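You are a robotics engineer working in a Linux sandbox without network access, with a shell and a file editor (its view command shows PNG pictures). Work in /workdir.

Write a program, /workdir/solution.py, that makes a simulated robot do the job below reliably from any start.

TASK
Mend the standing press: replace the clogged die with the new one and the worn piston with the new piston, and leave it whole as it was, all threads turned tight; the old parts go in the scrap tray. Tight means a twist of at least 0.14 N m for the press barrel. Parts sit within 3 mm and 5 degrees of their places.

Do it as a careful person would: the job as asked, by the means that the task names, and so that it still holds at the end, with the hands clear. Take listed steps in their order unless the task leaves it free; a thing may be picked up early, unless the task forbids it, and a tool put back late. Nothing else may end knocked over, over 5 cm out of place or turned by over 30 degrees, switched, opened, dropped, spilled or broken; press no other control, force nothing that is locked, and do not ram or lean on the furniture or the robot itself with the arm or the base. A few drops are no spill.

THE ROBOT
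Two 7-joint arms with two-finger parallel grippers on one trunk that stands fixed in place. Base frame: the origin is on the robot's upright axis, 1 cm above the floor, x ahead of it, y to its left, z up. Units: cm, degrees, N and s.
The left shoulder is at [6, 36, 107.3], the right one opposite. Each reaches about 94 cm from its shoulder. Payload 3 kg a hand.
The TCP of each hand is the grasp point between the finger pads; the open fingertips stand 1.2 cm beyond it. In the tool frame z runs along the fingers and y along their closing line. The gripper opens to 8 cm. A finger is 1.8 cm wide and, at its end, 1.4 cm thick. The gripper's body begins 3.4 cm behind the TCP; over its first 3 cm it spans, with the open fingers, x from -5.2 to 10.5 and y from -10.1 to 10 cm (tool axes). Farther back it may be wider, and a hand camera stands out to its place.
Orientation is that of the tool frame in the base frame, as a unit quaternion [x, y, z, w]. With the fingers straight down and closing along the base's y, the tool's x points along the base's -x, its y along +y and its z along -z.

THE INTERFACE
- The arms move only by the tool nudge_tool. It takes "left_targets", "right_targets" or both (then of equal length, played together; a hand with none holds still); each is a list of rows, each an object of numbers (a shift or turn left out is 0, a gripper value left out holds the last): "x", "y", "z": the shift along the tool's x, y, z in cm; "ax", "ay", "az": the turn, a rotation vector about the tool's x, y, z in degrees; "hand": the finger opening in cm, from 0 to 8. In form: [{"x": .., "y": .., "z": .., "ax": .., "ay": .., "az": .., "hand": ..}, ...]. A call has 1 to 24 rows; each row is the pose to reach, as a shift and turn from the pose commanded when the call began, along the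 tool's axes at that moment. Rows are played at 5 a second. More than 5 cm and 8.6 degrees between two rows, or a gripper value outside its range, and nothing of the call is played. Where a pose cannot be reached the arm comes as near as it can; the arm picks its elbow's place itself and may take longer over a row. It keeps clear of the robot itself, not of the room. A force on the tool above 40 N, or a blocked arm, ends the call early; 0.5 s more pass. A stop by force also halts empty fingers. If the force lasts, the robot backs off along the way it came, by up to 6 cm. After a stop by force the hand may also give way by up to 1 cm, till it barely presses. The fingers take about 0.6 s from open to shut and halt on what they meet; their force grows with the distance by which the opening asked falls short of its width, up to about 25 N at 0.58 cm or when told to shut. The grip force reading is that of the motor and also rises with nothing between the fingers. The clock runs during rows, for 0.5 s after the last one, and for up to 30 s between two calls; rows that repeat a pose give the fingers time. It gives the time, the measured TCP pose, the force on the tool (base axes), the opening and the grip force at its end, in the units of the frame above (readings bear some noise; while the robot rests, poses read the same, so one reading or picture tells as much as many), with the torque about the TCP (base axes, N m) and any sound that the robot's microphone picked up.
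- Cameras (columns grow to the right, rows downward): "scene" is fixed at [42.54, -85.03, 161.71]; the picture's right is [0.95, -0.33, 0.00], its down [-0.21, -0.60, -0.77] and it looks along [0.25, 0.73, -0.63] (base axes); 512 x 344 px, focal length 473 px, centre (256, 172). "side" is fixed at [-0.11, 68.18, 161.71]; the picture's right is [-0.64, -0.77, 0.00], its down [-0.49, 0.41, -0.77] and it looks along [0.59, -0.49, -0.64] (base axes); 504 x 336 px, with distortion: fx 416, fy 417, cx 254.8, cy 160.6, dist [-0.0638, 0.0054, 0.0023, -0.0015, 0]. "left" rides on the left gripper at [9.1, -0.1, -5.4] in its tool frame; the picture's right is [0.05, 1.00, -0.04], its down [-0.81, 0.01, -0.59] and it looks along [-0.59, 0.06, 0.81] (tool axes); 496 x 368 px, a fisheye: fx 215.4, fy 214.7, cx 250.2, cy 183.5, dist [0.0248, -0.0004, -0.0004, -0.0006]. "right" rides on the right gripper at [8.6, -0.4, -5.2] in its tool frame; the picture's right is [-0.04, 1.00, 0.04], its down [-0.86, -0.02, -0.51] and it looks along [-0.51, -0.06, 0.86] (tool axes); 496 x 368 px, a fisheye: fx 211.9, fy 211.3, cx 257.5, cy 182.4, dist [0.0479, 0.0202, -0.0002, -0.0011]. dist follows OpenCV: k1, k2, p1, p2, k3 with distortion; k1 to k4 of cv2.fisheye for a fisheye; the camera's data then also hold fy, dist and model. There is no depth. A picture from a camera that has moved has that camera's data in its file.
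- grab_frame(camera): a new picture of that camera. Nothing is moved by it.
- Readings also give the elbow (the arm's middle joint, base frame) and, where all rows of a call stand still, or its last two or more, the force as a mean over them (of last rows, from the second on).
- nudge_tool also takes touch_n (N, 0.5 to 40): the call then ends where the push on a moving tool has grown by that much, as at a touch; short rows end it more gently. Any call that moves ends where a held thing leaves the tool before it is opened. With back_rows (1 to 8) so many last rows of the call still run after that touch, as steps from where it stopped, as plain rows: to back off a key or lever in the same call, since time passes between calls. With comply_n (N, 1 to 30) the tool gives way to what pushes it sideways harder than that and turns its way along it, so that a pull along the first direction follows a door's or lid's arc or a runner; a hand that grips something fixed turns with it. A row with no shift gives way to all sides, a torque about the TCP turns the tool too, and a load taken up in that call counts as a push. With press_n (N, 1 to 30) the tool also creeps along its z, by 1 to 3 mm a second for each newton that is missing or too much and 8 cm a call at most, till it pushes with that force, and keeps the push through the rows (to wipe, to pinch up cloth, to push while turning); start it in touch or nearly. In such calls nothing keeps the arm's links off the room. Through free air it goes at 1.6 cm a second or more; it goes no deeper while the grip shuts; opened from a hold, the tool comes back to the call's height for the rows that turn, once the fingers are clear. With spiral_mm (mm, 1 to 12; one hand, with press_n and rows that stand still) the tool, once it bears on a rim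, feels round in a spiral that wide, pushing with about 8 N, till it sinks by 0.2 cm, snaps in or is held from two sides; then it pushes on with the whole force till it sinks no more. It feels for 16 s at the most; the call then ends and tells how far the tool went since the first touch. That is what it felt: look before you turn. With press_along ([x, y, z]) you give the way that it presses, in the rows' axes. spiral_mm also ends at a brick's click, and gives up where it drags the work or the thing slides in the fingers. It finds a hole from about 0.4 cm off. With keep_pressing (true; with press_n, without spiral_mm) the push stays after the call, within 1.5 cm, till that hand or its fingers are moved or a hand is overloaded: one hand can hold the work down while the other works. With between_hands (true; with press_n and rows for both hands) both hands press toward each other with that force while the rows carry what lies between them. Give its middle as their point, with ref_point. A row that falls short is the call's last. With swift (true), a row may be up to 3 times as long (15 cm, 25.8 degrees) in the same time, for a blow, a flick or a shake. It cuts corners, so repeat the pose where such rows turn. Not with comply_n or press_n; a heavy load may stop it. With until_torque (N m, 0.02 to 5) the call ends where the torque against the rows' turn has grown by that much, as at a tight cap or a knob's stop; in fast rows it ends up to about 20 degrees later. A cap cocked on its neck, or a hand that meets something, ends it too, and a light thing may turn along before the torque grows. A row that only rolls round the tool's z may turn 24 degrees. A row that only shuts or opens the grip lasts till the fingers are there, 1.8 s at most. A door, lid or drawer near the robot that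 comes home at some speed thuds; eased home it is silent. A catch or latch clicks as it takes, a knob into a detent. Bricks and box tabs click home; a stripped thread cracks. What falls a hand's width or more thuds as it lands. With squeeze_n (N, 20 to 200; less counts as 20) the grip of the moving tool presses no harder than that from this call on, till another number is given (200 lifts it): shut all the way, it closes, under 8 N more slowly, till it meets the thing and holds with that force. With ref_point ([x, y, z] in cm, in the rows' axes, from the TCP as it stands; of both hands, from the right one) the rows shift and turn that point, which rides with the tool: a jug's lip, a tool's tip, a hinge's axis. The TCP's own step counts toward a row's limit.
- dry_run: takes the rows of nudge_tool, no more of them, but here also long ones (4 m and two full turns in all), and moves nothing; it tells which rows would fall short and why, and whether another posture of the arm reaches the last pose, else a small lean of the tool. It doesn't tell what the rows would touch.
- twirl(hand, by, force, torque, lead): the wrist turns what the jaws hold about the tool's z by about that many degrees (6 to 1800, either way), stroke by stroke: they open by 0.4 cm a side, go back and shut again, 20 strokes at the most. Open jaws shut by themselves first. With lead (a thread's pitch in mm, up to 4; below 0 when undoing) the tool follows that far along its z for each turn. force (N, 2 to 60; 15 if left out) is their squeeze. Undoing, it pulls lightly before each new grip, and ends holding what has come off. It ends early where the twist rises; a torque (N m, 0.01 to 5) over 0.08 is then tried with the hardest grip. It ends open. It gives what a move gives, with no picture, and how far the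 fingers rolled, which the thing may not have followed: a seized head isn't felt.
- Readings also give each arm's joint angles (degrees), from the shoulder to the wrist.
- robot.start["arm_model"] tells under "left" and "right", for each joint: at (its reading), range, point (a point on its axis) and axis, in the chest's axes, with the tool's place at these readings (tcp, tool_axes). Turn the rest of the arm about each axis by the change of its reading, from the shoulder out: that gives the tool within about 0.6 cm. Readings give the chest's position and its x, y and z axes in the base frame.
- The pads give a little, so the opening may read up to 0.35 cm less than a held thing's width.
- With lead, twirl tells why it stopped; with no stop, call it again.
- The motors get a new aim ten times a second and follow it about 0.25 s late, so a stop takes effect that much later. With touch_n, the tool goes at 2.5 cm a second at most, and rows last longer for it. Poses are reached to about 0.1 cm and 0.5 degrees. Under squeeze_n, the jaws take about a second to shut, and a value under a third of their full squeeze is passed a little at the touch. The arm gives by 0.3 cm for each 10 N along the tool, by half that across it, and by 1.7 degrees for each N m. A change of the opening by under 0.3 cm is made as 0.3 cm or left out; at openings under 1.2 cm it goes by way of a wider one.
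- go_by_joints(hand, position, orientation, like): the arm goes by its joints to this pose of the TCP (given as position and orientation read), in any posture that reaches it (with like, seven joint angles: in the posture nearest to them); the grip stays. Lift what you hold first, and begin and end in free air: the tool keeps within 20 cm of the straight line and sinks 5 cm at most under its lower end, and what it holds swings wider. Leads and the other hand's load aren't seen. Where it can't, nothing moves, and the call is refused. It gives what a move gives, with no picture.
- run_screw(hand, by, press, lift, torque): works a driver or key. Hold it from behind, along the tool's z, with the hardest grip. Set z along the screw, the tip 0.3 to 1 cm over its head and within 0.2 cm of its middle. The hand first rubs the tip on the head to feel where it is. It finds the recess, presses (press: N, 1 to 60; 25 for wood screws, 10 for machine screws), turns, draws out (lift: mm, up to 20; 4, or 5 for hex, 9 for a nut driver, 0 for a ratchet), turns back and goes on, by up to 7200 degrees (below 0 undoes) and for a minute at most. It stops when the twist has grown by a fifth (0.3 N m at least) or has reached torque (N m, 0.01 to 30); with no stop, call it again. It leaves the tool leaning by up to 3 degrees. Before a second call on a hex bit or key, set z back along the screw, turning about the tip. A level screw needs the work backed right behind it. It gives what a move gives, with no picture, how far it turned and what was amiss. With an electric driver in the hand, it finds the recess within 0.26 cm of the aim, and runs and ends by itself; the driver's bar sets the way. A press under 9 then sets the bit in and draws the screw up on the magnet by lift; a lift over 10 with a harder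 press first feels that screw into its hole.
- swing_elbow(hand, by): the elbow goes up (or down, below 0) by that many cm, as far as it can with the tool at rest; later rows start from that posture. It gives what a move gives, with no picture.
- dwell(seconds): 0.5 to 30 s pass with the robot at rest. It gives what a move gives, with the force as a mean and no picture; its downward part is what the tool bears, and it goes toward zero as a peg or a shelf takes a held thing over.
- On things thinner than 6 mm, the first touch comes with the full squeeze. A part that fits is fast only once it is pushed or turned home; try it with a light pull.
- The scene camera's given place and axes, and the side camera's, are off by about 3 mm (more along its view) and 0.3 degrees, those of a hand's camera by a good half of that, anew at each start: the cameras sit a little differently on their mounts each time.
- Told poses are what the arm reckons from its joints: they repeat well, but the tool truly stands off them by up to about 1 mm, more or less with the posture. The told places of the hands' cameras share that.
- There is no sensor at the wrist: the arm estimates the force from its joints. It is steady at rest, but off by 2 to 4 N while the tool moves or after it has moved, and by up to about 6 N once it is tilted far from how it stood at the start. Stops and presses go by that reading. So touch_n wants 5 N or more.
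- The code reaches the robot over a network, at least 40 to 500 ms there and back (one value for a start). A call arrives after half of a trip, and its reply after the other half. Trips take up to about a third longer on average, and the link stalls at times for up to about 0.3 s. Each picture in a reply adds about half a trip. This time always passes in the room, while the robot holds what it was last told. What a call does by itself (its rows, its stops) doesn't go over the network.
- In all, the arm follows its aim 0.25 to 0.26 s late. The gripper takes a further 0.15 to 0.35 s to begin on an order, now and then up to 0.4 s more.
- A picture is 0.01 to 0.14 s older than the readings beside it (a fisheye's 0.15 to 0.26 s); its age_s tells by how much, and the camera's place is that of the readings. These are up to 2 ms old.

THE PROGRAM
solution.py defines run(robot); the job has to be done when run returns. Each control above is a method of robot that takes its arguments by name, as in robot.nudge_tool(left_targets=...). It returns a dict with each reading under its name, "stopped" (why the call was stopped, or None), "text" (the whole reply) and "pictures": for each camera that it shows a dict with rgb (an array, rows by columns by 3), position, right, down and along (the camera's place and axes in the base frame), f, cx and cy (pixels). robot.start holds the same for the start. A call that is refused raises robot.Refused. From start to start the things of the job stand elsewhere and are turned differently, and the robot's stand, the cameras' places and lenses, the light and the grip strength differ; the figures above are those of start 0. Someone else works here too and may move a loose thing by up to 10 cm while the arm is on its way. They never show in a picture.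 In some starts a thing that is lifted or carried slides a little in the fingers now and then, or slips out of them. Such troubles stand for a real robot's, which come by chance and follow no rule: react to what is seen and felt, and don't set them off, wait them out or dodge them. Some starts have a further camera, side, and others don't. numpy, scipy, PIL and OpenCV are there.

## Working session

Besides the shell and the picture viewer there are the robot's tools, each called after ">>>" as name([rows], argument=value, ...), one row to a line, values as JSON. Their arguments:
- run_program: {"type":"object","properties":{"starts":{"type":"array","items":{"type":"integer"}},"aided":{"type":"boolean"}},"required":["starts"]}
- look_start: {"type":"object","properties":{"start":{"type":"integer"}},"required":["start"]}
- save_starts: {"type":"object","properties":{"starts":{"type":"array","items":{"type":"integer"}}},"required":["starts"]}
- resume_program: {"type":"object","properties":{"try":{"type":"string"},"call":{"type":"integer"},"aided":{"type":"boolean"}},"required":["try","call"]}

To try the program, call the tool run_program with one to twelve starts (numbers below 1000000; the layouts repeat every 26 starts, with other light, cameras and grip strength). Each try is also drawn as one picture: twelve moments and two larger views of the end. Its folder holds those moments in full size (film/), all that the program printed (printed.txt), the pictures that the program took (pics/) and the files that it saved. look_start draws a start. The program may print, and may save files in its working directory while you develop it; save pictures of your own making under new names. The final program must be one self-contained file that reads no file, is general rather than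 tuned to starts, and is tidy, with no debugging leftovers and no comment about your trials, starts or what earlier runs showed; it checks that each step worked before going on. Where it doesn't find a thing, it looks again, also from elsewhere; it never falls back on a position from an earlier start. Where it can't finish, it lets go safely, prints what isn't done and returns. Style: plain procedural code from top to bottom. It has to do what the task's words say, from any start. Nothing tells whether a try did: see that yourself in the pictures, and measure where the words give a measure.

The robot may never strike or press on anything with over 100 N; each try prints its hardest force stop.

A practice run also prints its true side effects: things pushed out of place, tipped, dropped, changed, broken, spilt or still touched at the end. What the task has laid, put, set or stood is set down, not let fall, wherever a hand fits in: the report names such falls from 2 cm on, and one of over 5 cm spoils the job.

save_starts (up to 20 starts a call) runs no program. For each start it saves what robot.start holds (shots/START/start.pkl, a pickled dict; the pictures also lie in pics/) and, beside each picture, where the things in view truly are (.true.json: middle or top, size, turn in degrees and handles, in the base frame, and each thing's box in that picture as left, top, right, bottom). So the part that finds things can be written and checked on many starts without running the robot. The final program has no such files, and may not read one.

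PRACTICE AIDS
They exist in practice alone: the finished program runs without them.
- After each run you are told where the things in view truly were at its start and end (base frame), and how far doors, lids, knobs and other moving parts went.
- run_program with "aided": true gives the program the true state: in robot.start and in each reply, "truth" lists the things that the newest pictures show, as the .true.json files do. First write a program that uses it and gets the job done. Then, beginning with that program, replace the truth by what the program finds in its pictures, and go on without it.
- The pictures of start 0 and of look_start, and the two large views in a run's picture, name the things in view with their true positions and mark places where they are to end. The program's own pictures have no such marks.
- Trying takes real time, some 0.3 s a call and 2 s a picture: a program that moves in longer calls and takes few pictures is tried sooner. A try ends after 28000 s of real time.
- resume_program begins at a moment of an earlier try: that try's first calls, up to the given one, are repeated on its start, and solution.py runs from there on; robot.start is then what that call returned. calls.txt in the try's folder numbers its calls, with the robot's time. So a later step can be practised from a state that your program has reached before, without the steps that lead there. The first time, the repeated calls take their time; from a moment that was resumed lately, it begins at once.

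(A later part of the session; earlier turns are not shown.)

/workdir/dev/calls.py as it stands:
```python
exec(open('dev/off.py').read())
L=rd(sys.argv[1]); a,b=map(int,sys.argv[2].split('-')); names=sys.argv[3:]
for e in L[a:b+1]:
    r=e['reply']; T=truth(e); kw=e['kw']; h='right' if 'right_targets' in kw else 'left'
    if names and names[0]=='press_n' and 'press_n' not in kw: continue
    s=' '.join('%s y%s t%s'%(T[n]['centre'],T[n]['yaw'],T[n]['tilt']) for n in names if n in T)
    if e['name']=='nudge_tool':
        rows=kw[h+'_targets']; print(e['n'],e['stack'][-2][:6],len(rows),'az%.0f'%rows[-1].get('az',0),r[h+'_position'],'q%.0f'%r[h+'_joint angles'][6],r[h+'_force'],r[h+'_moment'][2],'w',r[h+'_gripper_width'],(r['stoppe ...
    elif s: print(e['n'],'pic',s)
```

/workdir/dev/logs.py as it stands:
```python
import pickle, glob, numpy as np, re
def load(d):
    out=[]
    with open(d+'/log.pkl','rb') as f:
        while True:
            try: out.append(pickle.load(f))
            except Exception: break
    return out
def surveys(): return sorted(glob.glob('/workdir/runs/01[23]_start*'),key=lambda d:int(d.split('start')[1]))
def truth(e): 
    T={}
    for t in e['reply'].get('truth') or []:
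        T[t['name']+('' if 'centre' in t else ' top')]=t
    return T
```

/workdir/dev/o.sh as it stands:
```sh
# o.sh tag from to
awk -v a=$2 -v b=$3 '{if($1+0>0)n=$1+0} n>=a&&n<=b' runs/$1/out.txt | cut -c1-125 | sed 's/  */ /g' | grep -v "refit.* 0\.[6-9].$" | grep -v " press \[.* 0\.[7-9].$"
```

```bash
cd /workdir && cat src/g_job.py
```

```text
# ---------------------------------------------------------------- taking up and setting down

def slid(grasp, shift, pitch):
    """A grasp after the part has pitched about the pads and shifted, in tool axes."""
    pads, axes = 0.7 * UP, turn([0, pitch, 0])
    return pads + axes @ (grasp[0] + shift - pads), axes @ grasp[1], grasp[2]


def fit_grasp(view, grasp, spread):
    """Fit the held part in a view: along the tool's x and y, downward, and in pitch. Gives the grasp and its match."""
    point, axes = view["tool"]
    ways = np.array([[1, 0, 0], [0, 1, 0], -axes[2] * [1, 0, 1]])
    (item,), share = fit(lambda n: [in_hand(slid(grasp, n[:3] @ ways, n[3]), view["tool"])], spread, [view],
                         other_things(cell.held["name"]), (6, 4, 3, 2), 0.15)
    return ((item["point"] - point) @ axes, axes.T @ item["axes"], grasp[2]), share


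def note_grasp(name, hand):
    """Measure how a part that still rests on its support lies in the shut fingers."""
    view, item = look(hand), cell.things[name]
    point, axes = view["tool"]
    # The pads centre the part between them and square it up.
    axis = item["axes"][:, 2] @ axes
    lie = turn([0, np.degrees(np.arctan2(-axis[0], -axis[2])), 0]) @ facing(0)
    cell.held = dict(name=name, hand=hand, grasp=((item["point"] - point) @ axes * [1, 0, 1], lie, opening(hand)))
    cell.held["grasp"] = fit_grasp(view, cell.held["grasp"], [0.02, 0.005, 1e-4, 1e-4])[0]


def check_grasp(view):
    """See whether the held part has slid in the fingers. Gives how far."""
    name, hand, before = (cell.held[key] for key in ("name", "hand", "grasp"))
    if opening(hand) < before[2] - 1.0:
        raise Mishap(f"the {name} has slipped out")
    down = -view["tool"][1][2] * [1, 0, 1]
    choices = [(before, fit_grasp(view, before, [0.01, 0.02, 0.01, 0.1])[1])]
    for pitch, freedom, doubt in ((0, 1e-4, 0.08), (0, 5, 0.15), (-12, 5, 0.2), (12, 5, 0.2)):
        for drop in (-0.3, 0.0, 0.3, 0.6, 0.9):
            grasp, share = fit_grasp(view, slid(before, drop * down, pitch), [1e-4, 0.01, 0.2, freedom])
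            choices.append((grasp, share - doubt))
    cell.held["grasp"] = grasp = max(choices, key=lambda choice: choice[1])[0]
    cell.things[name] = in_hand(grasp, view["tool"])
    return length(grasp[0] - before[0]) + 0.05 * length(turn_vector(grasp[1] @ before[1].T))


def reach_for(name, hold):
    """Bring the open fingers round a part, after a last look at it."""
    hand, before = hold["hand"], cell.things[name]
    cell.tried.append((hold["point"], hold["axes"]))
    grip(hand, hold["width"])
    travel(hand, hold["point"] + 4 * UP, hold["axes"])
    review(look(hand), name)
    change = cell.things[name]["axes"] @ before["axes"].T
    point, axes = cell.things[name]["point"] + change @ (hold["point"] - before["point"]), change @ hold["axes"]
    if move(hand, point + 3 * UP, axes) or move(hand, point, axes, step=0.2, touch_n=7):
        rise(hand, 4)
        cell.lost += [name] * (name not in cell.mounted)
        raise Mishap(f"the hand met something on its way to the {name}")
    settle(hand, point, axes, 0.06)


def pick(name, hold):
    """Grip a part and lift it clear of its place."""
    hand = hold["hand"]
    reach_for(name, hold)
    if abs(grip(hand, 0) + 0.1 - hold["grasp"][2]) > 0.45:
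        grip(hand, hold["width"])
        rise(hand, 4)
        cell.lost.append(name)
        raise Mishap(f"the fingers missed the {name}")
    note_grasp(name, hand)
    draw_out(name, hand)


def draw_out(name, hand):
    """Lift the gripped part straight up, out of the press if it is in it."""
    depth = RIM[PARTS[name][0]] * cell.scale * (length(cell.things[name]["point"] - seat(name)["point"]) < 3)
    cell.mounted, cell.tried = [other for other in cell.mounted if other != name], []
    stop = move(hand, cell.aim[hand][0] + UP * (depth + 2.5), step=0.4)
    if stop:
        raise Mishap(f"lifting the {name} was stopped ({stop})")


def aligned(goal):
    """The tool pose, near the present one, that brings the held part to the goal."""
    offset, lie, _ = cell.held["grasp"]
    axes = cell.aim[cell.held["hand"]][1]
    axes = turn(swing((axes @ lie)[:, 2], goal["axes"][:, 2])) @ axes
    if goal["shape"] == "bar":
        axes = turn(UP * wrap(2 * (bearing(goal["axes"][:, 0]) - bearing((axes @ lie)[:, 0]))) / 2) @ axes
    return goal["point"] - axes @ offset, axes


def release():
    """Let go of the held part where it rests, and draw the fingers off it."""
    name, hand, grasp = (cell.held[key] for key in ("name", "hand", "grasp"))
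    if opening(hand) < grasp[2] - 1.0:
        raise Mishap(f"the {name} has slipped out")
    cell.things[name] = in_hand(grasp, tool(hand))
    grip(hand, grasp[2] + 0.6)
    grip(hand, grasp[2] + 1.5)
    cell.held = None
    rise(hand, 4)


def set_down(places):
    """Set the held part on the best of the places. Tells whether there was a way to."""
    name, hand = cell.held["name"], cell.held["hand"]
    for _ in range(5):
        puts = holds(hand, name, places, cell.held["grasp"])
        if not puts:
            return False
        goal = puts[0]["item"]
        travel(hand, puts[0]["point"] + 4 * UP, puts[0]["axes"])
        view = look(hand)
        slide = check_grasp(view)
        review(view, *["tray"][:int(in_tray(goal))])
        if slide > 0.4:
            continue
        point, axes = aligned(goal)
        move(hand, point + 3 * UP, axes)
        if abs(lower(hand, point, axes, 0.9)) < 0.7:
            release()
            cell.things[name] = dict(goal, point=at_height(cell.things[name]["point"], goal["point"][2]))
            if tilt(goal) > 1 and not study(name, goal) or tilt(goal) < 1 and not refit(name, [look(hand)]):
                seek(name)
            return True
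        rise(hand, 4)
        places = [place for place in places if length(place[1]["point"] - goal["point"]) > 2.5]
    raise Mishap(f"no firm place was found for the {name}")


def transfer(name, places):
    """Move a part to the best of the places. Tells whether there was a way to."""
    if not cell.held:
        hold = best_transfer(name, places)
        if not hold:
            return False
        pick(name, hold)
    return set_down(places)


def in_tray(item):
    tray = cell.things["tray"]
    return (np.abs(to_own(tray, item["point"])) < tray["solids"][0][2] + [-1.5, -1.5, 5]).all()


# ---------------------------------------------------------------- the steps of the job

# How far above its seat a part first meets the rim of its mate; the barrel then lands on its thread.
RIM = {"die": 0.4, "barrel": 0.8, "piston": 5.0, "bar": 1.95}
THREAD, LEAD = 0.45, 0.15
TIGHT = 0.14


def put_aside(name):
    """Stand a part on the table; if no grasp allows that, lay it so that the next one does."""
    if not (transfer(name, table_places(name)) or name != "bar" and transfer(name, table_places(name, True))):
        cell.lost += [name] * (name not in cell.mounted and not cell.held)
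        raise Mishap(f"there is no way to move the {name}")


def scrap(name):
    """Put an old part in the tray, by way of the table if need be, and see that it is there."""
    for _ in range(4):
        if not cell.held and in_tray(cell.things[name]):
            return review(views_round(cell.things[name]["point"], 1, 13)[0], name, "tray")
        if not transfer(name, tray_places(name, name == "worn piston" and tilt(cell.things[name]) > 45)):
            put_aside(name)
    raise Mishap(f"the {name} isn't in the tray")


def roll(hand, by, rows, **options):
    """Turn the tool about its own axis, clockwise from above. Gives the stop."""
    rows = [{"az": by * k / rows} for k in range(1, rows + 1)]
    cell.reading = cell.robot.nudge_tool(**{hand + "_targets": rows}, **options)
    cell.aim[hand] = tool(hand)
    return cell.reading["stopped"]


def regrip_barrel(hand, raised, by, squeeze=HARDEST):
    """Wind the open hand back far enough for a turn by this angle, and grip the barrel again."""
    offset, _, width = grasp_for("barrel", 0)
    point = seat("barrel")["point"] + UP * (offset[2] + raised)
    yaw = bearing(point - SHOULDER[hand]) - 45 * SIDE[hand] + by / 2
    move(hand, point + 0.3 * UP, facing(yaw_and_lean(hand, *tool(hand))[0]))
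    back = yaw_and_lean(hand, *tool(hand))[0] - yaw
    roll(hand, back, int(abs(back) / 20) + 1)
    settle(hand, point, facing(yaw), 0.06)
    if abs(grip(hand, 0, squeeze) + 0.1 - width) > 0.45:
        leave_barrel(hand)
        raise Mishap("the fingers missed the barrel")


def reach_barrel():
    """Bring a hand's open fingers round the mounted barrel. Gives that hand."""
    ways = picks("barrel", fitters()[:1], [grasp_for("barrel", 0)])
    if not ways:
        raise Stuck("the barrel is out of reach")
    reach_for("barrel", dict(ways[0], point=ways[0]["point"] + THREAD * UP))
    return ways[0]["hand"]


def leave_barrel(hand):
    grip(hand, 4.8)
    rise(hand, 4)


def stroke(hand, sense, raised, squeeze, bear):
    """Turn the barrel by one swing of the wrist, or till its thread holds.

    The hand bears down with a share of its squeeze, so that the pads skid before the loose press
    turns along. Gives the angle turned, and the twist at the end: the moment's drop on letting go.
    """
    regrip_barrel(hand, raised, 250 * sense, squeeze)
    push = dict(press_n=max(2.0, bear * cell.reading[hand + "_finger_force"]))
    limit = dict(until_torque=0.27) if sense > 0 else {}
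    roll(hand, 0, 4, **push)
    moments = [sense * cell.reading[hand + "_moment"][2]]
    while len(moments) < 9 and moments[-1] < np.median(moments[:-1] or moments) + 0.25:
        stop = roll(hand, 30 * sense, 4, **push, **limit)
        if stop:
            roll(hand, 12 * sense, 10, **push)
            break
        moments.append(sense * cell.reading[hand + "_moment"][2])
    borne = cell.reading[hand + "_moment"][2]
    grip(hand, opening(hand) + 1.6)
    twist = sense * (borne - cell.reading[hand + "_moment"][2])
    if twist > 0.1:
        review(look(hand), "stand")
    return 30 * (len(moments) - 1), twist


def comes_free(hand):
    """Lift the barrel a little. Keeps hold of it if the press stays behind, and tells so."""
    regrip_barrel(hand, THREAD - 0.3, 0)
    cell.things["barrel"] = shifted([seat("barrel")], THREAD * UP)[0]
    note_grasp("barrel", hand)
    move(hand, cell.aim[hand][0] + 0.7 * UP, step=0.15)
    stand = shifted([cell.things["stand"]], 0.35 * UP)
    (seen,), _ = fit(lambda n: shifted(stand, n), [0.2, 0.2, 0.5], [look(hand)], [cell.things["barrel"]], (9, 6, 4, 2))
    if seen["point"][2] > cell.table + 0.35:
        move(hand, cell.aim[hand][0] - 0.7 * UP, step=0.15)
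        grip(hand, 4.8)
        cell.held = None
    return bool(cell.held)


def unscrew(name):
    """Undo the barrel till it lifts off without the press."""
    if name not in cell.mounted:
        return
    hand, turned, holds_fast = reach_barrel(), 0.0, 0
    for _ in range(24):
        angle, twist = stroke(hand, -1, min(THREAD, LEAD * turned / 360), HARDEST, (0.3, 0.45, 0.12)[holds_fast % 3])
        if twist > 0.1:
            holds_fast += 1
        else:
            turned += angle
        if turned > 360 * (THREAD / LEAD + 0.7) and comes_free(hand):
            return draw_out(name, hand)
    leave_barrel(hand)
    raise Stuck("the barrel doesn't come off")


def tighten(name):
    """Set the barrel on, run it down its thread till it holds, and prove its twist and its height."""
    install(name)
    hand, turned, holds_fast, tight = reach_barrel(), 0.0, 0, False
    for _ in range(30):
        effort = (HARDEST, 0.15) if holds_fast > 1 else (28, 0.33)
        angle, twist = stroke(hand, 1, max(0.0, THREAD - LEAD * turned / 360), *effort)
        turned, holds_fast = turned + angle, holds_fast + (twist > 0.1)
        tight = twist > TIGHT + (0.08 if holds_fast < 5 else 0.04)
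        if tight or holds_fast > 7 or turned > 2400:
            break
    leave_barrel(hand)
    if not tight or height_over_seat(name, hand) > 0.22:
        unscrew(name)
        raise Mishap("the barrel didn't run down tight")


def peck_offsets():
    """Sideways offsets, in tool axes, at which to try a part on its mate: the likeliest first."""
    grid = np.array([[i + j / 2, 0.87 * j, 0] for i in range(-5, 6) for j in range(-3, 4)]) * 0.1
    return grid[np.argsort(length(grid * [0.75, 1, 0]), kind="stable")][:25]


def squarely_held():
    """Whether the held part lies upright, and deep enough in the fingers to be pushed on."""
    offset, lie, _ = cell.held["grasp"]
    return lie[2, 2] < -np.cos(np.radians(6)) and offset[2] < grasp_for(PARTS[cell.held["name"]][0], 0)[0][2] + 0.3


def true_seat(name, view):
    """A part's seat, placed by the very edges that it has to meet, so that the camera's errors cancel."""
    neck = dict(cell.things["stand"], solids=[cylinder(1.84, (4.6, NECK_TOP)), hole(1.62, NECK_TOP)])
    parts = press_parts() if name == "bar" else [neck, *press_parts()[1:]]
    items, _ = fit(lambda n: shifted(parts, [n[0], n[1], 0]), [0.02, 0.02], [view],
                   other_things("stand"), (3, 2, 2), 0.15)
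    return shifted([seat(name)], items[0]["point"] - neck["point"])[0]


def mate(name):
    """Try the held part on its mate, a little to one side each time, and push it home. Tells whether it went."""
    hand, shape = cell.held["hand"], PARTS[name][0]
    rim, landing = RIM[shape] * cell.scale, THREAD * (shape == "barrel")
    hover = rim + (2.5 if shape == "barrel" else 1.7)
    ways = holds(hand, name, [(0, shifted([seat(name)], landing * UP)[0])], cell.held["grasp"], 1.0)
    if not ways:
        return False
    point, axes = ways[0]["point"], ways[0]["axes"]
    # The bar hides the press from straight above.
    aside = 7 * (shape == "bar") * axes[:, 1] * np.sign(axes[:, 1] @ (point - SHOULDER[hand]))
    offsets, touches = list(peck_offsets()), []
    for _ in range(24):
        if len(touches) % 7 == 0 or touches[-1][0] > 0.25:
            travel(hand, point + UP * hover + aside, axes)
            view, touches = look(hand), []
            check_grasp(view)
            review(view, "stand")
            if not squarely_held():
                return False
            point, axes = aligned(true_seat(name, view))
            move(hand, point + UP * hover, axes, step=1.0)
        offset = offsets.pop(0)
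        trial = point + axes @ offset * [1, 1, 0]
        if not move(hand, trial + UP * (rim + 0.45), axes, step=0.15, touch_n=7):
            settle(hand, trial + UP * (rim + 0.45), axes)
            lower(hand, trial + UP * rim, axes, 0.55)
        height = tool(hand)[0][2] - point[2] - rim
        if height < max([-0.06] + [level for level, _ in touches]) - 0.18:
            if abs(lower(hand, trial + UP * landing, axes)) < 0.22:
                release()
                return True
        offsets[:0] = [earlier for level, earlier in touches[-1:] if -0.25 < level < height - 0.18]
        touches.append((height, offset))
        move(hand, at_height(tool(hand)[0], point[2] + rim + max(height, 0) + 0.4), step=0.4)
    rise(hand, 2)
    return False


def height_over_seat(name, hand):
    """Feel how far the top of a part in the press stands above where it belongs."""
    item = seat(name)
    return feel(hand, to_base(item, UP * max(middle[2] + half[2] for _, middle, half in item["solids"])))


def install(name):
    """Take a part upright, by way of the table if need be, seat it in the press and feel that it is home."""
    shape = PARTS[name][0]
    for _ in range(7):
        if name in cell.mounted:
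            return
        if not cell.held and tilt(cell.things[name]) < 3:
            ways = [way for hand in fitters() for way in picks(name, [hand], [grasp_for(shape, 0)])]
            if ways:
                pick(name, ways[0])
        hand = cell.held and cell.held["hand"]
        if not (hand and squarely_held() and mate(name)):
            put_aside(name)
            continue
        height = 0.0 if name == "barrel" else height_over_seat(name, hand)
        if abs(height) > 0.22:
            cell.things[name] = shifted([seat(name)], height * UP)[0]
            cell.lost += [name] if height < 0 or shape == "die" else []
            raise Mishap(f"the {name} isn't felt in its seat")
        cell.mounted.append(name)
        cell.things[name] = seat(name)
    raise Mishap(f"the {name} doesn't go in")


def inspect(name):
    """See from above that the press is whole, with its topmost part lying true."""
    install(name)
    views = views_round(cell.things["stand"]["point"], 3, 24)
    item, match = judge(name, seat(name), views, [0.3, 0.3, 0.3, 2, 2, 2])
    if not refit_press(views) or match < 0.42:
        cell.lost += ["stand", name] if match < 0.42 else ["stand"]
        raise Mishap("the press isn't seen whole")
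    if length(item["point"] - seat(name)["point"]) > 0.45 or length(turn_vector(item["axes"].T @ seat(name)["axes"])) > 4:
        cell.mounted.remove(name)
        cell.things[name] = item
        raise Mishap(f"the {name} lies askew")


def recover():
    """Catch up with what a mishap left: a part gone from the fingers, or things gone from their places."""
    if cell.held:
        name, hand, grasp = (cell.held[key] for key in ("name", "hand", "grasp"))
        cell.things[name] = in_hand(grasp, tool(hand))
        if grip(hand, 0) < grasp[2] - 1.0:
            cell.held = None
            cell.lost.append(name)
            rise(hand, 6)
    while cell.lost:
        seek(cell.lost[0])
        del cell.lost[0]


def persevere(step, *names):
    """Do a step, and try it again after a mishap."""
    for _ in range(25):
        try:
            recover()
            return step(*names)
        except Mishap as mishap:
            print(f"{step.__name__} {' '.join(names)}: {mishap}")
    raise Stuck("too many tries")


def let_go():
    """Set down what is held: on a free spot of the table, or else on what lies under it."""
    cell.lost = []
    try:
        if cell.held:
            persevere(put_aside, cell.held["name"])
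    except Stuck:
        if cell.held:
            hand = cell.held["hand"]
            move(hand, at_height(cell.aim[hand][0], cell.table + 1.5), step=0.3, touch_n=6)
            release()


def run(robot):
    vars(cell).update(robot=robot, reading=robot.start, scale=1.0, things={}, held=None, tried=[], lost=[],
                      mounted=["bar", "worn piston", "barrel", "clogged die"], clutter=np.zeros((7, *MAP_SIZE)),
                      trim={hand: np.zeros(6) for hand in SIDE}, casts={hand: [[0, 0]] for hand in SIDE})
    cell.aim = {hand: tool(hand) for hand in SIDE}
    steps = [(survey,), (put_aside, "bar"), (scrap, "worn piston"), (unscrew, "barrel"), (put_aside, "barrel"),
             (scrap, "clogged die"), (install, "new die"), (tighten, "barrel"), (install, "new piston"),
             (install, "bar"), (inspect, "bar"), (scrap, "worn piston"), (scrap, "clogged die")]
    try:
        while steps:
            persevere(*steps[0])
            del steps[0]
        print("The press is mended.")
    except (Stuck, robot.Refused) as trouble:
        print(f"Stopped, as {trouble}. Not done:", ", ".join(" ".join([step.__name__, *names]) for step, *names in steps))
    for step, *names in ((let_go,), (park, "left"), (park, "right")) if cell.things else ():
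        try:
            step(*names)
        except (Stuck, Mishap, robot.Refused) as trouble:
            print(f"The hands aren't cleared, as {trouble}.")
```

```bash
cd /workdir && sh dev/o.sh 018_start116 440 640 | cut -c1-220 | head -80; cat dev/wrap.py | head -80
```

```text
440 lower left -> -0.01
441 feel left -> -0.01
442 == install new piston t778
442 == pick new piston left lean0 c0.0 t778
453 grasp [-0.03 -0. 3.38] p0.3 w3.01 true [-0.03 0.01 3.26] 0
455 == mate new piston t798
458 check_grasp -> 0.00
458 grasp [-0.03 -0. 3.38] p0.3 w3.01 true [0.05 0.02 3.34] 0
465 lower left -> -0.56
467 lower left -> -0.11
474 lower left -> 0.02
475 feel left -> 0.02
476 == install bar t840
476 == pick bar left lean0 c1.4 t840
489 grasp [-4.07 0. 0.75] p0.2 w3.10 true [-4.13 0.08 0.67] 0
491 == mate bar t861
491 STOP stopped in row 5 (left hand): the held thing left the tool; the commanded pose is now the measured one ['install',
install bar: the left hand stopped on its way (stopped in row 5 (left hand): the held thing left the tool; the commanded pose
494 == seek bar t866
505 locate bar -> [82.48 16.12 74.73] t32 0.48
514 locate bar -> [82.9 15.8 73.92] t16 0.55
515 == install bar t902
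515 == put_aside bar t902
install bar: there is no way to move the bar
515 == seek bar t902
524 locate bar -> [85.38 18.48 72.88] t7 0.52
534 locate bar -> [82.3 16.32 74.46] t6 0.38
543 locate bar -> [83.49 18.51 75.78] t18 0.46
552 locate bar -> [80.06 13.03 73.82] t0 0.43
564 locate bar -> [67. 6.86 78.64] t0 0.22
577 locate bar -> [81.01 15.22 73.47] t13 0.45
586 locate bar -> [82.16 15.67 73.82] t0 0.42
601 locate bar -> [65.74 37.79 76.11] t12 0.26
618 locate bar -> [64.96 -8.25 78.64] t0 0.17
Stopped, as the bar is nowhere to be seen. Not done: install bar, inspect bar, scrap worn piston, scrap clogged die

# ---- development logging (not part of the final program)
import pickle as _pk, time as _time, traceback as _tb, sys as _sys, copy as _copy, functools as _ft
np.set_printoptions(precision=2, suppress=True, linewidth=200)
class _Proxy:
    def __init__(s, robot):
        s._r = robot; s.start = robot.start; s.Refused = robot.Refused; s.n = 0; s.maps = None
        s.f = open('log.pkl', 'wb'); s.T = {}; s.t0 = _time.time(); s._rec('start', {}, robot.start)
    def _rec(s, name, kw, r):
        for t in r.get('truth') or []:
            if 'centre' in t: s.T[t['name']] = t
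            elif 'top' in t: s.T[t['name'] + ' top'] = t
        stack = [f.name for f in _tb.extract_stack() if not f.name.startswith(('_', '<'))]
        stack = stack[stack.index('persevere') + 1:-1] if 'persevere' in stack else []
        e = dict(n=s.n, name=name, kw=kw, reply=dict(r), stack=stack, real=_time.time() - s.t0, cpu=_time.process_time())
        if name == 'grab_frame':
            e['cell'] = {k: v for k, v in vars(cell).items() if k not in ('robot', 'reading', 'bare', 'top', 'clutter', 'in_reach', 'views')}
            if cell.clutter is not s.maps:
                s.maps = cell.clutter; e['maps'] = {k: v for k, v in vars(cell).items() if k in ('bare', 'top', 'clutter', 'in_reach')}
        _pk.dump(e, s.f); s.f.flush(); s.n += 1
        if r.get('sound') or 'sound' in r.get('text', ''): print(s.n - 1, '  SOUND', [l for l in r['text'].split('\n') if 'sound' in l])
        if r.get('stopped') and 'as was asked' not in r['stopped'] and 'amount asked' not in r['stopped']: print(s.n - 1, '  STOP', r['stopped'], stack)
    def __getattr__(s, name):
        def call(**kw):
            r = getattr(s._r, name)(**kw); s._rec(name, kw, r); return r
        return call
def _short(x):
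    if isinstance(x, dict) and 'solids' in x: return '%s t%.0f' % (x['point'], tilt(x))
    if isinstance(x, dict) and 'cost' in x: return '%s lean%.0f c%.1f' % (x['hand'], length(swing(-UP, x['axes'][:, 2])), x['cost'])
    if isinstance(x, (bool, np.bool_, str)) or x is None: return str(x)
    if isinstance(x, int): return str(x)
    if isinstance(x, (float, np.floating)): return '%.2f' % x
    if isinstance(x, tuple) and len(x) == 3 and np.shape(x[1]) == (3, 3): return '%s p%.1f w%.2f' % (x[0], np.degrees(np.arctan2(-x[1][0, 2], -x[1][2, 2])), x[2])
    if isinstance(x, tuple): return ' '.join(_short(y) for y in x)
    return ''
def _trace(f, before=False):
    @_ft.wraps(f)
    def _g(*a, **k):
        if before: print(PX.n, '==', f.__name__, _short(a), 't%.0f' % cell.reading['clock'])
        r = f(*a, **k)
        if not before: print(PX.n - 1, '  ', f.__name__, ' '.join(x for x in a if isinstance(x, str)), '->', _short(r))
        return r
    return _g
for _n in 'survey put_aside scrap unscrew install tighten mate pick seek set_down inspect'.split():
    if _n in globals(): globals()[_n] = _trace(globals()[_n], True)
for _n in 'lower feel locate find_tray check_grasp stroke'.split(): globals()[_n] = _trace(globals()[_n])
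def _grasp_truth(f):
    def _g(*a):
        r = f(*a); h = cell.held; t = PX.T.get({'bar': 'press bar', 'barrel': 'press barrel'}.get(h['name'], h['name'])); p, A = tool(h['hand'])
        print(PX.n - 1, '   grasp', _short(h['grasp']), *(('true', (t['centre'] - p) @ A, t['tilt']) if t else ()))
        return r
    return _g
note_grasp, check_grasp = _grasp_truth(note_grasp), _grasp_truth(check_grasp)
_fit, _judge = fit, judge
def fit(*a, **k):
    r = _fit(*a, **k)
    if _sys._getframe(1).f_code.co_name in ('refit_press', 'comes_free'): print(PX.n - 1, '   press', r[0][0]['point'] - cell.things['stand']['point'], '%.2f' % r[1])
    return r
def judge(name, item, *a, **k):
    r = _judge(name, item, *a, **k)
    if _sys._getframe(1).f_code.co_name in ('refit', 'inspect', 'seated'): print(PX.n - 1, '   refit', name, r[0]['point'] - item['point'], 't%.1f %.2f' % (tilt(r[0]), r[1]))
    return r
_run = run
def run(robot):
    global PX
    PX = _Proxy(robot); out = _sys.stdout; _sys.stdout = open('out.txt', 'w', buffering=1)
    try: _run(PX)
    except Exception: _tb.print_exc(file=_sys.stdout)
    finally: _sys.stdout.close(); _sys.stdout = out; print(open('out.txt').read().strip().split('\n')[-1][:90], '|', PX.n, 'calls', round(_time.time() - PX.t0), 's')
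```

```bash
cd /workdir && ls runs/018_start116 runs/018_start116/film | head -40; cat dev/show.py; cat dev/off.py
```

```text
runs/018_start116:
calls.txt
film
film.png
log.pkl
out.txt
pics
printed.txt
solution.py

runs/018_start116/film:
00_0s.png
01_39s.png
02_77s.png
03_136s.png
04_195s.png
05_269s.png
06_420s.png
07_578s.png
08_758s.png
09_893s.png
10_1054s.png
11_1202s.png
exec(open('dev/off.py').read())
ims=[]; k=1; r=None
for a in sys.argv[1:]:
    if 'start' in a: L=rd(a); continue
    if a[0]=='k': k=float(a[1:]); continue
    if a[0]=='r': r=int(a[1:]); continue
    for n in (pics(L,*map(int,a.split('-'))) if '-' in a else [pics(L,0,int(a))[-1]]):
        v=restore(L,n)
        if cell.held and 'grasp' in cell.held: cell.things[cell.held['name']]=in_hand(cell.held['grasp'],tool(cell.held['hand']))
        im=draw(v,list(cell.things.values()),k,.6)
        if r: im=cut(v,im,v['tool'][0]+2*v['tool'][1][:,2],k,r)
        ims.append(label(im,'%d %s'%(n,v['stack'][-2] if len(v['stack'])>1 else '')))
sheet(ims,max(1,min(len(ims),1500//ims[0].shape[1])))
import sys, glob; sys.path.insert(0,'/workdir/dev')
from logs import *
for _f in sorted(glob.glob('/workdir/src/*.py')): exec(compile(open(_f).read(), _f, 'exec'))
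def reset(L):
    cell.reading=L[0]['reply']; cell.trim={h:np.zeros(6) for h in SIDE}; cell.casts={h:[[0,0]] for h in SIDE}
    T={}
    for e in L[::-1]: T.update(truth(e))
    cell.scale=T['press bar']['size'][0]/27; cell.table=T['press stand']['foot_top_z'][0]
    return T
def views_of(L, sel=None):
    out=[]; k=0
    for e in L:
        r=e['reply']
        if 'clock' in r: cell.reading=r
        for h in SIDE:
            if h in r['pictures']:
                if sel is None or k in sel:
                    v=make_view(h,r['pictures'][h]); v['n']=e['n']; v['truth']=truth(e); v['stack']=e['stack']; out.append(v)
                k+=1
    return out
def true_press(T):
    st=T['press stand']; A=turn(UP*(st['yaw']+180)); p=at_height(st['centre'],st['foot_top_z'][0]); s=cell.scale
    return dict(stand=thing('stand',p,A),bar=thing('bar',p+UP*14.15*s,A),barrel=thing('barrel',p+UP*8.05*s,A),piston=thing('piston',p+UP*9.95*s,A))
def draw(v, items, k=2, spacing=0.4, col=(0,255,0), im=None):
    if im is None: im=cv2.resize(v['rgb'].clip(0,255).astype(np.uint8)[:,:,::-1],None,fx=k,fy=k,interpolation=cv2.INTER_CUBIC).copy()
    eye=camera(v)[0]
    for it in items:
        P=to_base(it,outline(it,eye,spacing)[0])
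        for o in items: P=P[~screened(o,eye,P)]
        for u in project(v,P): cv2.circle(im,(int(round(((u[0]+.5)*k-.5)*16)),int(round(((u[1]+.5)*k-.5)*16))),10,col,-1,cv2.LINE_AA,4)
    return im
def sheet(ims, cols, out='/workdir/v/a.png'):
    H=max(i.shape[0] for i in ims); W=max(i.shape[1] for i in ims); M=np.zeros((-(-len(ims)//cols)*H,cols*W,3),np.uint8)
    for k,i in enumerate(ims):
        if i.ndim==2: i=np.repeat((i.clip(0,1)*255).astype(np.uint8)[...,None],3,2)
        r,c=divmod(k,cols); M[r*H:r*H+i.shape[0],c*W:c*W+i.shape[1]]=i
    cv2.imwrite(out,M)
def label(im,t):
    im=np.ascontiguousarray(im); cv2.putText(im,str(t),(2,12),0,.45,(0,255,255),1); return im
def cut(v,im,p,k,r):
    u=(project(v,np.array(p,float))*k).astype(int); im=cv2.copyMakeBorder(im,r,r,r,r,0); u=np.clip(u,0,[im.shape[1]-2*r,im.shape[0]-2*r]); return im[u[1]:u[1]+2*r,u[0]:u[0]+2*r]
np.set_printoptions(precision=2,suppress=True,linewidth=200)
def true_part(t, shape):
    A=np.eye(3)
    if t['tilt']>45: A=None
    return thing(shape,t['centre'],A)
def restore(L, n):
    """cell state as logged at picture call n, and its view"""
    for e in L[:n+1]:
        if 'clock' in e['reply']: cell.reading=e['reply']
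        if 'maps' in e: vars(cell).update(e['maps'])
    vars(cell).update(pickle.loads(pickle.dumps(L[n]['cell']))); h=L[n]['kw']['camera']
    v=make_view(h,L[n]['reply']['pictures'][h]); v['n']=n; v['truth']=truth(L[n]); v['stack']=L[n]['stack']; return v
def pics(L,a=0,b=10**9): return [e['n'] for e in L if e['name']=='grab_frame' and a<=e['n']<=b]
def rd(tag): return load(sorted(glob.glob('/workdir/runs/*%s'%tag))[-1])
```

```bash
cd /workdir && python dev/show.py 018_start116 k1 489 495-525; python dev/calls.py 018_start116 486-496 "press bar" | cut -c1-260; tail -5 runs/018_start116/printed.txt | cut -c1-600
```

```text
486 settle 1 az-0 [79.31, 14.76, 74.54] q64 [1.4, 0.2, 0.5] 0.07 w 5.29  [81.9, 18.0, 73.9] y50.0 t0
487 pick 2 az0 [79.29, 14.79, 74.56] q64 [-0.2, -0.7, 1.5] 0.06 w 3.1  [81.9, 18.0, 73.9] y50.0 t0
488 pic [81.9, 18.0, 73.9] y50.0 t0
489 pic [81.9, 18.0, 73.9] y50.0 t0
490 move 7 az-0 [79.25, 14.82, 77.04] q64 [-0.3, -0.9, -1.2] -0.01 w 3.1  [81.9, 18.0, 76.3] y50.0 t0
491 move 5 az-0 [79.28, 14.81, 91.51] q64 [0.6, -0.7, -0.2] 0.05 w 0.0 ped in row 5 [82.4, 16.4, 74.7] y44.0 t90
492 recove 2 az0 [79.29, 14.81, 91.52] q64 [-0.2, -0.5, 0.7] 0.07 w 0.0  [82.4, 16.4, 74.7] y44.0 t90
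493 move 9 az-0 [79.28, 14.82, 97.6] q64 [0.0, -1.7, 1.1] -0.04 w 0.0  [82.4, 16.4, 74.7] y44.0 t90
494 views_ 2 az0 [79.27, 14.81, 97.58] q64 [0.0, -1.7, 1.0] -0.03 w 7.96  [82.4, 16.4, 74.7] y44.0 t90
495 move 2 az5 [79.11, 15.15, 93.13] q59 [-0.6, -0.1, 0.4] 0.08 w 7.96  [82.4, 16.4, 74.7] y44.0 t90
496 pic [82.4, 16.4, 74.7] y44.0 t90
Stopped, as the bar is nowhere to be seen. Not done: install bar, inspect bar, scrap worn  | 621 calls 1280 s
```

View /workdir/v/a.png

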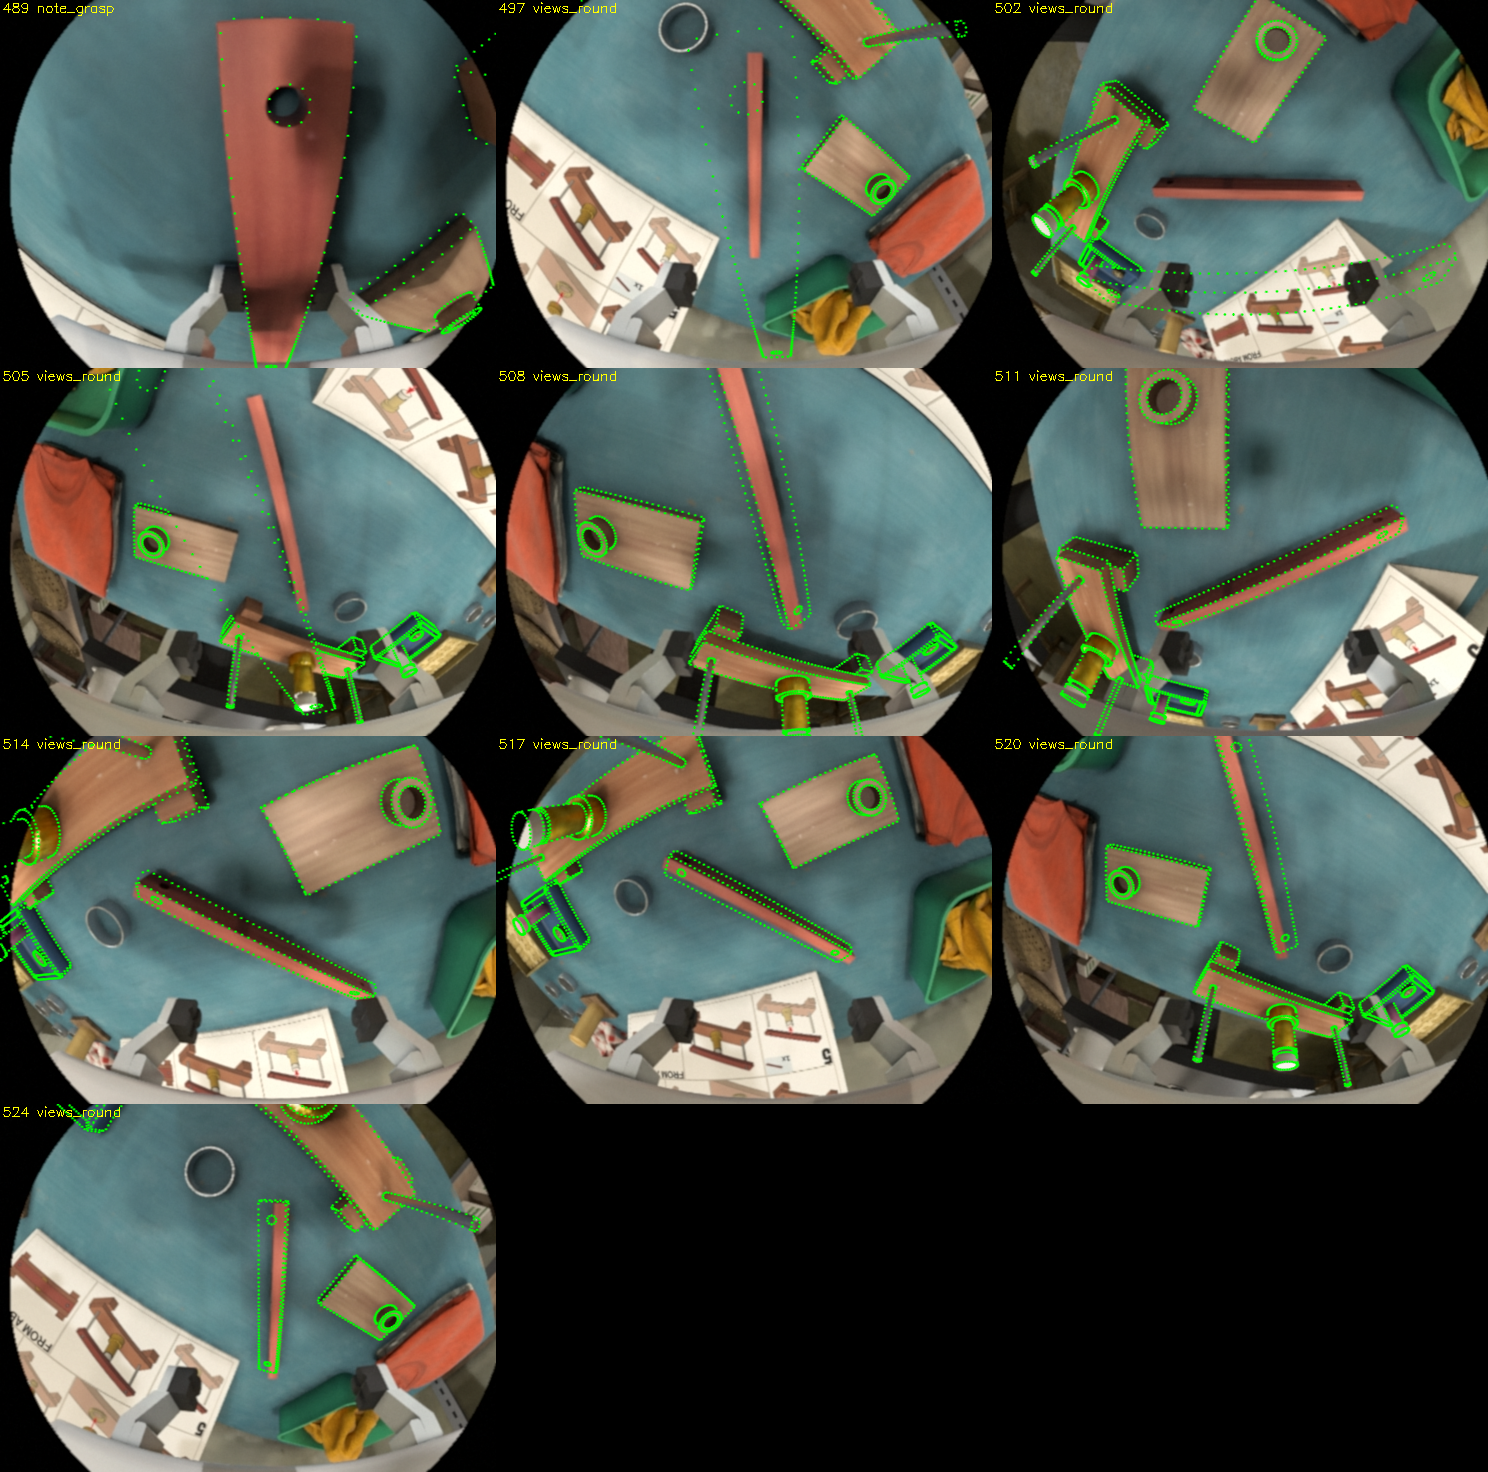

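```bash
cd /workdir && sh dev/o.sh 018_start123 500 830 | cut -c1-200 | grep -v "lower left" | head -70; python dev/calls.py 018_start123 520-560 "press bar" "press stand" | cut -c1-200
```

```text
504 grasp [ 0.04 -0. 3.38] p0.2 w3.05 true [ 0.01 -0.09 3.31] 0
506 == mate new piston t822
509 check_grasp -> 0.25
509 grasp [ 0.04 -0.01 3.13] p0.2 w3.05 true [ 0.03 -0.11 3.35] 0
526 feel left -> 0.03
527 == install bar t861
527 == pick bar left lean0 c1.4 t861
531 refit bar [-0.3 0.09 0. ] t0.0 0.47
536 grasp [-4.18 -0. 0.74] p-0.2 w3.14 true [-10.87 0.03 0.74] 0
538 == mate bar t879
542 check_grasp -> 0.00
542 grasp [-4.18 -0. 0.74] p-0.2 w3.14 true [-10.84 -0.02 0.73] 0
603 check_grasp -> 0.76
603 grasp [-4.17 -0. -0.02] p-0.2 w3.14 true [-10.71 0.03 -1.01] 9
640 feel left -> 0.50
install bar: the bar isn't felt in its seat
641 == install bar t1055
641 == pick bar left lean0 c0.2 t1055
644 refit bar [ 0.14 -0.03 0. ] t0.0 0.53
649 grasp [-4.14 -0. 0.77] p0.2 w3.11 true [-10.55 -0.17 0.04] 9
651 == mate bar t1073
653 check_grasp -> 0.00
653 grasp [-4.14 -0. 0.77] p0.2 w3.11 true [-10.55 -0.11 0.11] 9
718 check_grasp -> 0.65
718 grasp [-4.23 -0. 0.94] p-9.1 w3.11 true [-10.56 -0.09 0.02] 9
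719 == put_aside bar t1170
719 == set_down t1170
723 check_grasp -> 0.00
723 grasp [-4.23 -0. 0.94] p-9.1 w3.11 true [-10.52 -0.04 0.03] 1
731 refit bar [-0.01 0.01 0. ] t0.0 0.53
732 == pick bar left lean0 c1.4 t1190
735 refit bar [-0. 0.01 0. ] t0.0 0.48
740 grasp [-4.12 0. 0.71] p0.1 w3.14 true [-10.46 -0. 0.65] 0
742 == mate bar t1204
746 check_grasp -> 0.00
746 grasp [-4.12 0. 0.71] p0.1 w3.14 true [-10.55 0.02 0.7 ] 0
801 check_grasp -> 1.22
801 grasp [-4.05 0.01 -0.05] p-9.0 w3.14 true [-10.42 0.05 -0.99] 9
802 == put_aside bar t1310
802 == set_down t1310
install bar: there is no way to move the bar
803 == install bar t1312
803 == put_aside bar t1312
803 == set_down t1312
install bar: there is no way to move the bar
804 == install bar t1313
804 == put_aside bar t1313
804 == set_down t1313
install bar: there is no way to move the bar
805 == install bar t1314
805 == put_aside bar t1314
805 == set_down t1314
install bar: there is no way to move the bar
806 == install bar t1315
806 == put_aside bar t1315
806 == set_down t1315
install bar: there is no way to move the bar
807 == install bar t1316
807 == put_aside bar t1316
807 == set_down t1316
install bar: there is no way to move the bar
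808 == install bar t1318
808 == put_aside bar t1318
808 == set_down t1318
install bar: there is no way to move the bar
809 == install bar t1319
809 == put_aside bar t1319
809 == set_down t1319
install bar: there is no way to move the bar
810 == install bar t1320
520 releas 2 az0 [68.13, 7.16, 88.48] q-17 [-1.0, -1.4, 2.2] -0.01 w 4.56  [63.7, 17.7, 75.4] y-106.0 t0 [68.1, 7.1, 82.9] y-116.0 t0
521 move 6 az0 [68.11, 7.16, 92.48] q-17 [-1.3, -1.4, -1.1] -0.23 w 4.56  [63.7, 17.7, 75.4] y-106.0 t0 [68.1, 7.1, 82.9] y-116.0 t0
522 move 10 az-65 [68.17, 7.11, 92.69] q44 [-0.1, -0.2, 1.2] -0.22 w 4.56  [63.7, 17.7, 75.4] y-106.0 t0 [68.1, 7.1, 82.9] y-116.0 t0
523 feel 2 az0 [68.14, 7.13, 92.66] q44 [-0.4, -0.5, 1.3] -0.31 w 0.0  [63.7, 17.7, 75.4] y-106.0 t0 [68.1, 7.1, 82.9] y-116.0 t0
524 move 10 az0 [68.05, 7.19, 90.51] q44 [-1.3, -1.2, 0.7] 0.03 w 0.0  [63.7, 17.7, 75.4] y-106.0 t0 [68.1, 7.1, 82.9] y-116.0 t0
525 move 24 az-0 [68.1, 7.16, 90.16] q44 [-1.0, -0.5, 1.0] 0.17 w 0.0 ped in row 1 [63.7, 17.7, 75.4] y-106.0 t0 [68.1, 7.1, 82.9] y-116.0 t0
526 move 4 az0 [68.1, 7.17, 92.69] q44 [-0.1, -1.3, -2.0] -0.25 w 0.0  [63.7, 17.7, 75.4] y-106.0 t0 [68.1, 7.1, 82.9] y-116.0 t0
527 reach_ 2 az0 [68.09, 7.17, 92.68] q44 [-0.4, -1.6, -2.0] -0.24 w 5.38  [63.7, 17.7, 75.4] y-106.0 t0 [68.1, 7.1, 82.9] y-116.0 t0
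528 move 18 az125 [66.87, 27.97, 84.61] q-89 [-0.3, -2.0, 1.7] -0.02 w 5.38  [63.7, 17.7, 75.4] y-106.0 t0 [68.1, 7.1, 82.9] y-116.0 t0
529 move 2 az0 [66.97, 27.99, 80.19] q-87 [-1.1, -2.2, 1.5] -0.07 w 5.38  [63.7, 17.7, 75.4] y-106.0 t0 [68.1, 7.1, 82.9] y-116.0 t0
530 pic [63.7, 17.7, 75.4] y-106.0 t0 [68.1, 7.1, 82.9] y-116.0 t0
531 pic [63.7, 17.7, 75.4] y-106.0 t0 [68.1, 7.1, 82.9] y-116.0 t0
532 move 1 az0 [66.64, 28.14, 79.15] q-87 [-1.2, -2.0, 2.4] 0.08 w 5.38  [63.7, 17.7, 75.4] y-106.0 t0 [68.1, 7.1, 82.9] y-116.0 t0
533 move 15 az0 [66.63, 28.1, 76.08] q-86 [0.6, -1.2, 3.1] 0.07 w 5.38  [63.7, 17.7, 75.4] y-106.0 t0 [68.1, 7.1, 82.9] y-116.0 t0
534 pick 2 az0 [66.65, 28.13, 76.18] q-86 [0.9, -0.3, 4.8] -0.02 w 3.14  [63.6, 17.7, 75.4] y-106.0 t0 [68.1, 7.1, 82.9] y-116.0 t0
535 pic [63.6, 17.7, 75.4] y-107.0 t0 [68.1, 7.1, 82.9] y-116.0 t0
536 pic [63.6, 17.7, 75.4] y-107.0 t0 [68.1, 7.1, 82.9] y-116.0 t0
537 move 7 az-0 [66.66, 28.15, 78.64] q-87 [-1.2, -2.5, 0.1] -0.27 w 3.14  [63.6, 17.7, 77.9] y-106.0 t0 [68.1, 7.1, 82.9] y-116.0 t0
538 move 6 az-0 [66.67, 28.16, 95.13] q-92 [-0.2, 0.0, -2.2] 0.1 w 3.14  [63.6, 17.7, 94.4] y-106.0 t0 [68.1, 7.1, 82.9] y-116.0 t0
539 move 8 az10 [76.29, 7.88, 95.21] q-86 [-3.7, -1.4, 0.2] -0.18 w 3.14  [71.5, -1.8, 94.4] y-116.0 t0 [68.1, 7.1, 82.9] y-116.0 t0
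540 move 1 az0 [76.2, 7.81, 94.18] q-86 [-1.1, -1.6, 0.0] 0.04 w 3.14  [71.4, -1.9, 93.4] y-116.0 t0 [68.1, 7.1, 82.9] y-116.0 t0
541 pic [71.4, -1.9, 93.4] y-116.0 t0 [68.1, 7.1, 82.9] y-116.0 t0
542 pic [71.4, -1.9, 93.4] y-116.0 t0 [68.1, 7.1, 82.9] y-116.0 t0
543 move 7 az0 [69.99, 10.97, 94.11] q-86 [-0.2, -0.7, -0.5] -0.03 w 3.14  [65.2, 1.3, 93.4] y-116.0 t1 [68.1, 7.1, 82.9] y-116.0 t0
544 move 9 az0 [69.99, 10.92, 92.9] q-85 [-1.2, 1.2, 0.7] -0.04 w 3.14  [65.2, 1.2, 92.2] y-116.0 t0 [68.1, 7.1, 82.9] y-116.0 t0
545 move 13 az0 [70.0, 10.9, 92.02] q-85 [-0.5, 1.6, 4.2] 0.03 w 3.14  [65.2, 1.2, 91.6] y-116.0 t2 [68.1, 7.1, 82.9] y-116.0 t0
546 move 6 az0 [69.98, 10.9, 90.84] q-85 [-1.9, 0.8, 3.4] -0.03 w 3.14  [65.2, 1.2, 91.2] y-116.0 t6 [68.1, 7.1, 82.9] y-116.0 t0
547 move 12 az0 [69.95, 10.89, 89.94] q-84 [-0.7, 0.4, 3.0] -0.01 w 3.14  [65.2, 1.3, 90.9] y-116.0 t9 [68.1, 7.1, 82.9] y-116.0 t0
548 move 8 az0 [69.95, 10.87, 92.85] q-85 [-1.3, 0.4, -1.8] -0.18 w 3.14  [65.2, 1.2, 93.7] y-116.0 t8 [68.1, 7.1, 82.9] y-116.0 t0
549 move 1 az0 [69.86, 10.75, 92.92] q-84 [-1.4, 0.5, -1.3] -0.3 w 3.14  [65.1, 1.1, 93.7] y-116.0 t8 [68.1, 7.1, 82.9] y-116.0 t0
550 settle 1 az0 [69.95, 10.86, 92.87] q-85 [-1.4, 0.3, -0.7] -0.23 w 3.14  [65.2, 1.2, 93.8] y-116.0 t9 [68.1, 7.1, 82.9] y-116.0 t0
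551 settle 1 az0 [69.94, 10.86, 92.87] q-85 [-1.2, 0.5, -0.6] -0.27 w 3.14  [65.2, 1.3, 93.8] y-116.0 t9 [68.1, 7.1, 82.9] y-116.0 t0
552 settle 1 az0 [69.94, 10.87, 92.87] q-85 [-1.4, 0.5, -0.7] -0.26 w 3.14  [65.2, 1.3, 93.8] y-116.0 t9 [68.1, 7.1, 82.9] y-116.0 t0
553 settle 1 az0 [69.85, 10.76, 92.95] q-85 [-0.6, 0.7, -0.8] -0.07 w 3.14  [65.1, 1.1, 93.9] y-116.0 t9 [68.1, 7.1, 82.9] y-116.0 t0
554 move 13 az0 [69.87, 10.83, 91.91] q-85 [-0.7, -1.4, 1.5] -0.01 w 3.14  [65.1, 1.2, 92.8] y-116.0 t9 [68.1, 7.1, 82.9] y-116.0 t0
555 move 5 az0 [69.92, 10.82, 90.87] q-84 [-1.3, -1.6, 0.3] 0.11 w 3.14  [65.1, 1.2, 91.8] y-116.0 t9 [68.1, 7.1, 82.9] y-116.0 t0
556 move 12 az0 [69.96, 10.82, 89.93] q-85 [-0.9, -1.2, 1.7] 0.13 w 3.14  [65.2, 1.2, 90.9] y-116.0 t9 [68.1, 7.1, 82.9] y-116.0 t0
557 move 8 az-0 [69.95, 10.85, 92.81] q-85 [0.0, -1.9, -1.1] -0.18 w 3.14  [65.2, 1.2, 93.8] y-116.0 t9 [68.1, 7.1, 82.9] y-116.0 t0
558 move 2 az0 [70.03, 10.99, 92.9] q-85 [-0.6, -2.2, -1.0] -0.14 w 3.14  [65.3, 1.4, 93.9] y-116.0 t9 [68.1, 7.1, 82.9] y-116.0 t0
559 move 13 az-0 [70.01, 11.04, 91.98] q-85 [-1.2, -1.6, 1.8] -0.06 w 3.14  [65.2, 1.4, 92.9] y-116.0 t9 [68.1, 7.1, 82.9] y-116.0 t0
560 move 5 az-0 [69.96, 10.98, 90.88] q-85 [-0.9, -0.9, 1.3] 0.05 w 3.14  [65.2, 1.4, 91.8] y-116.0 t9 [68.1, 7.1, 82.9] y-116.0 t0
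```

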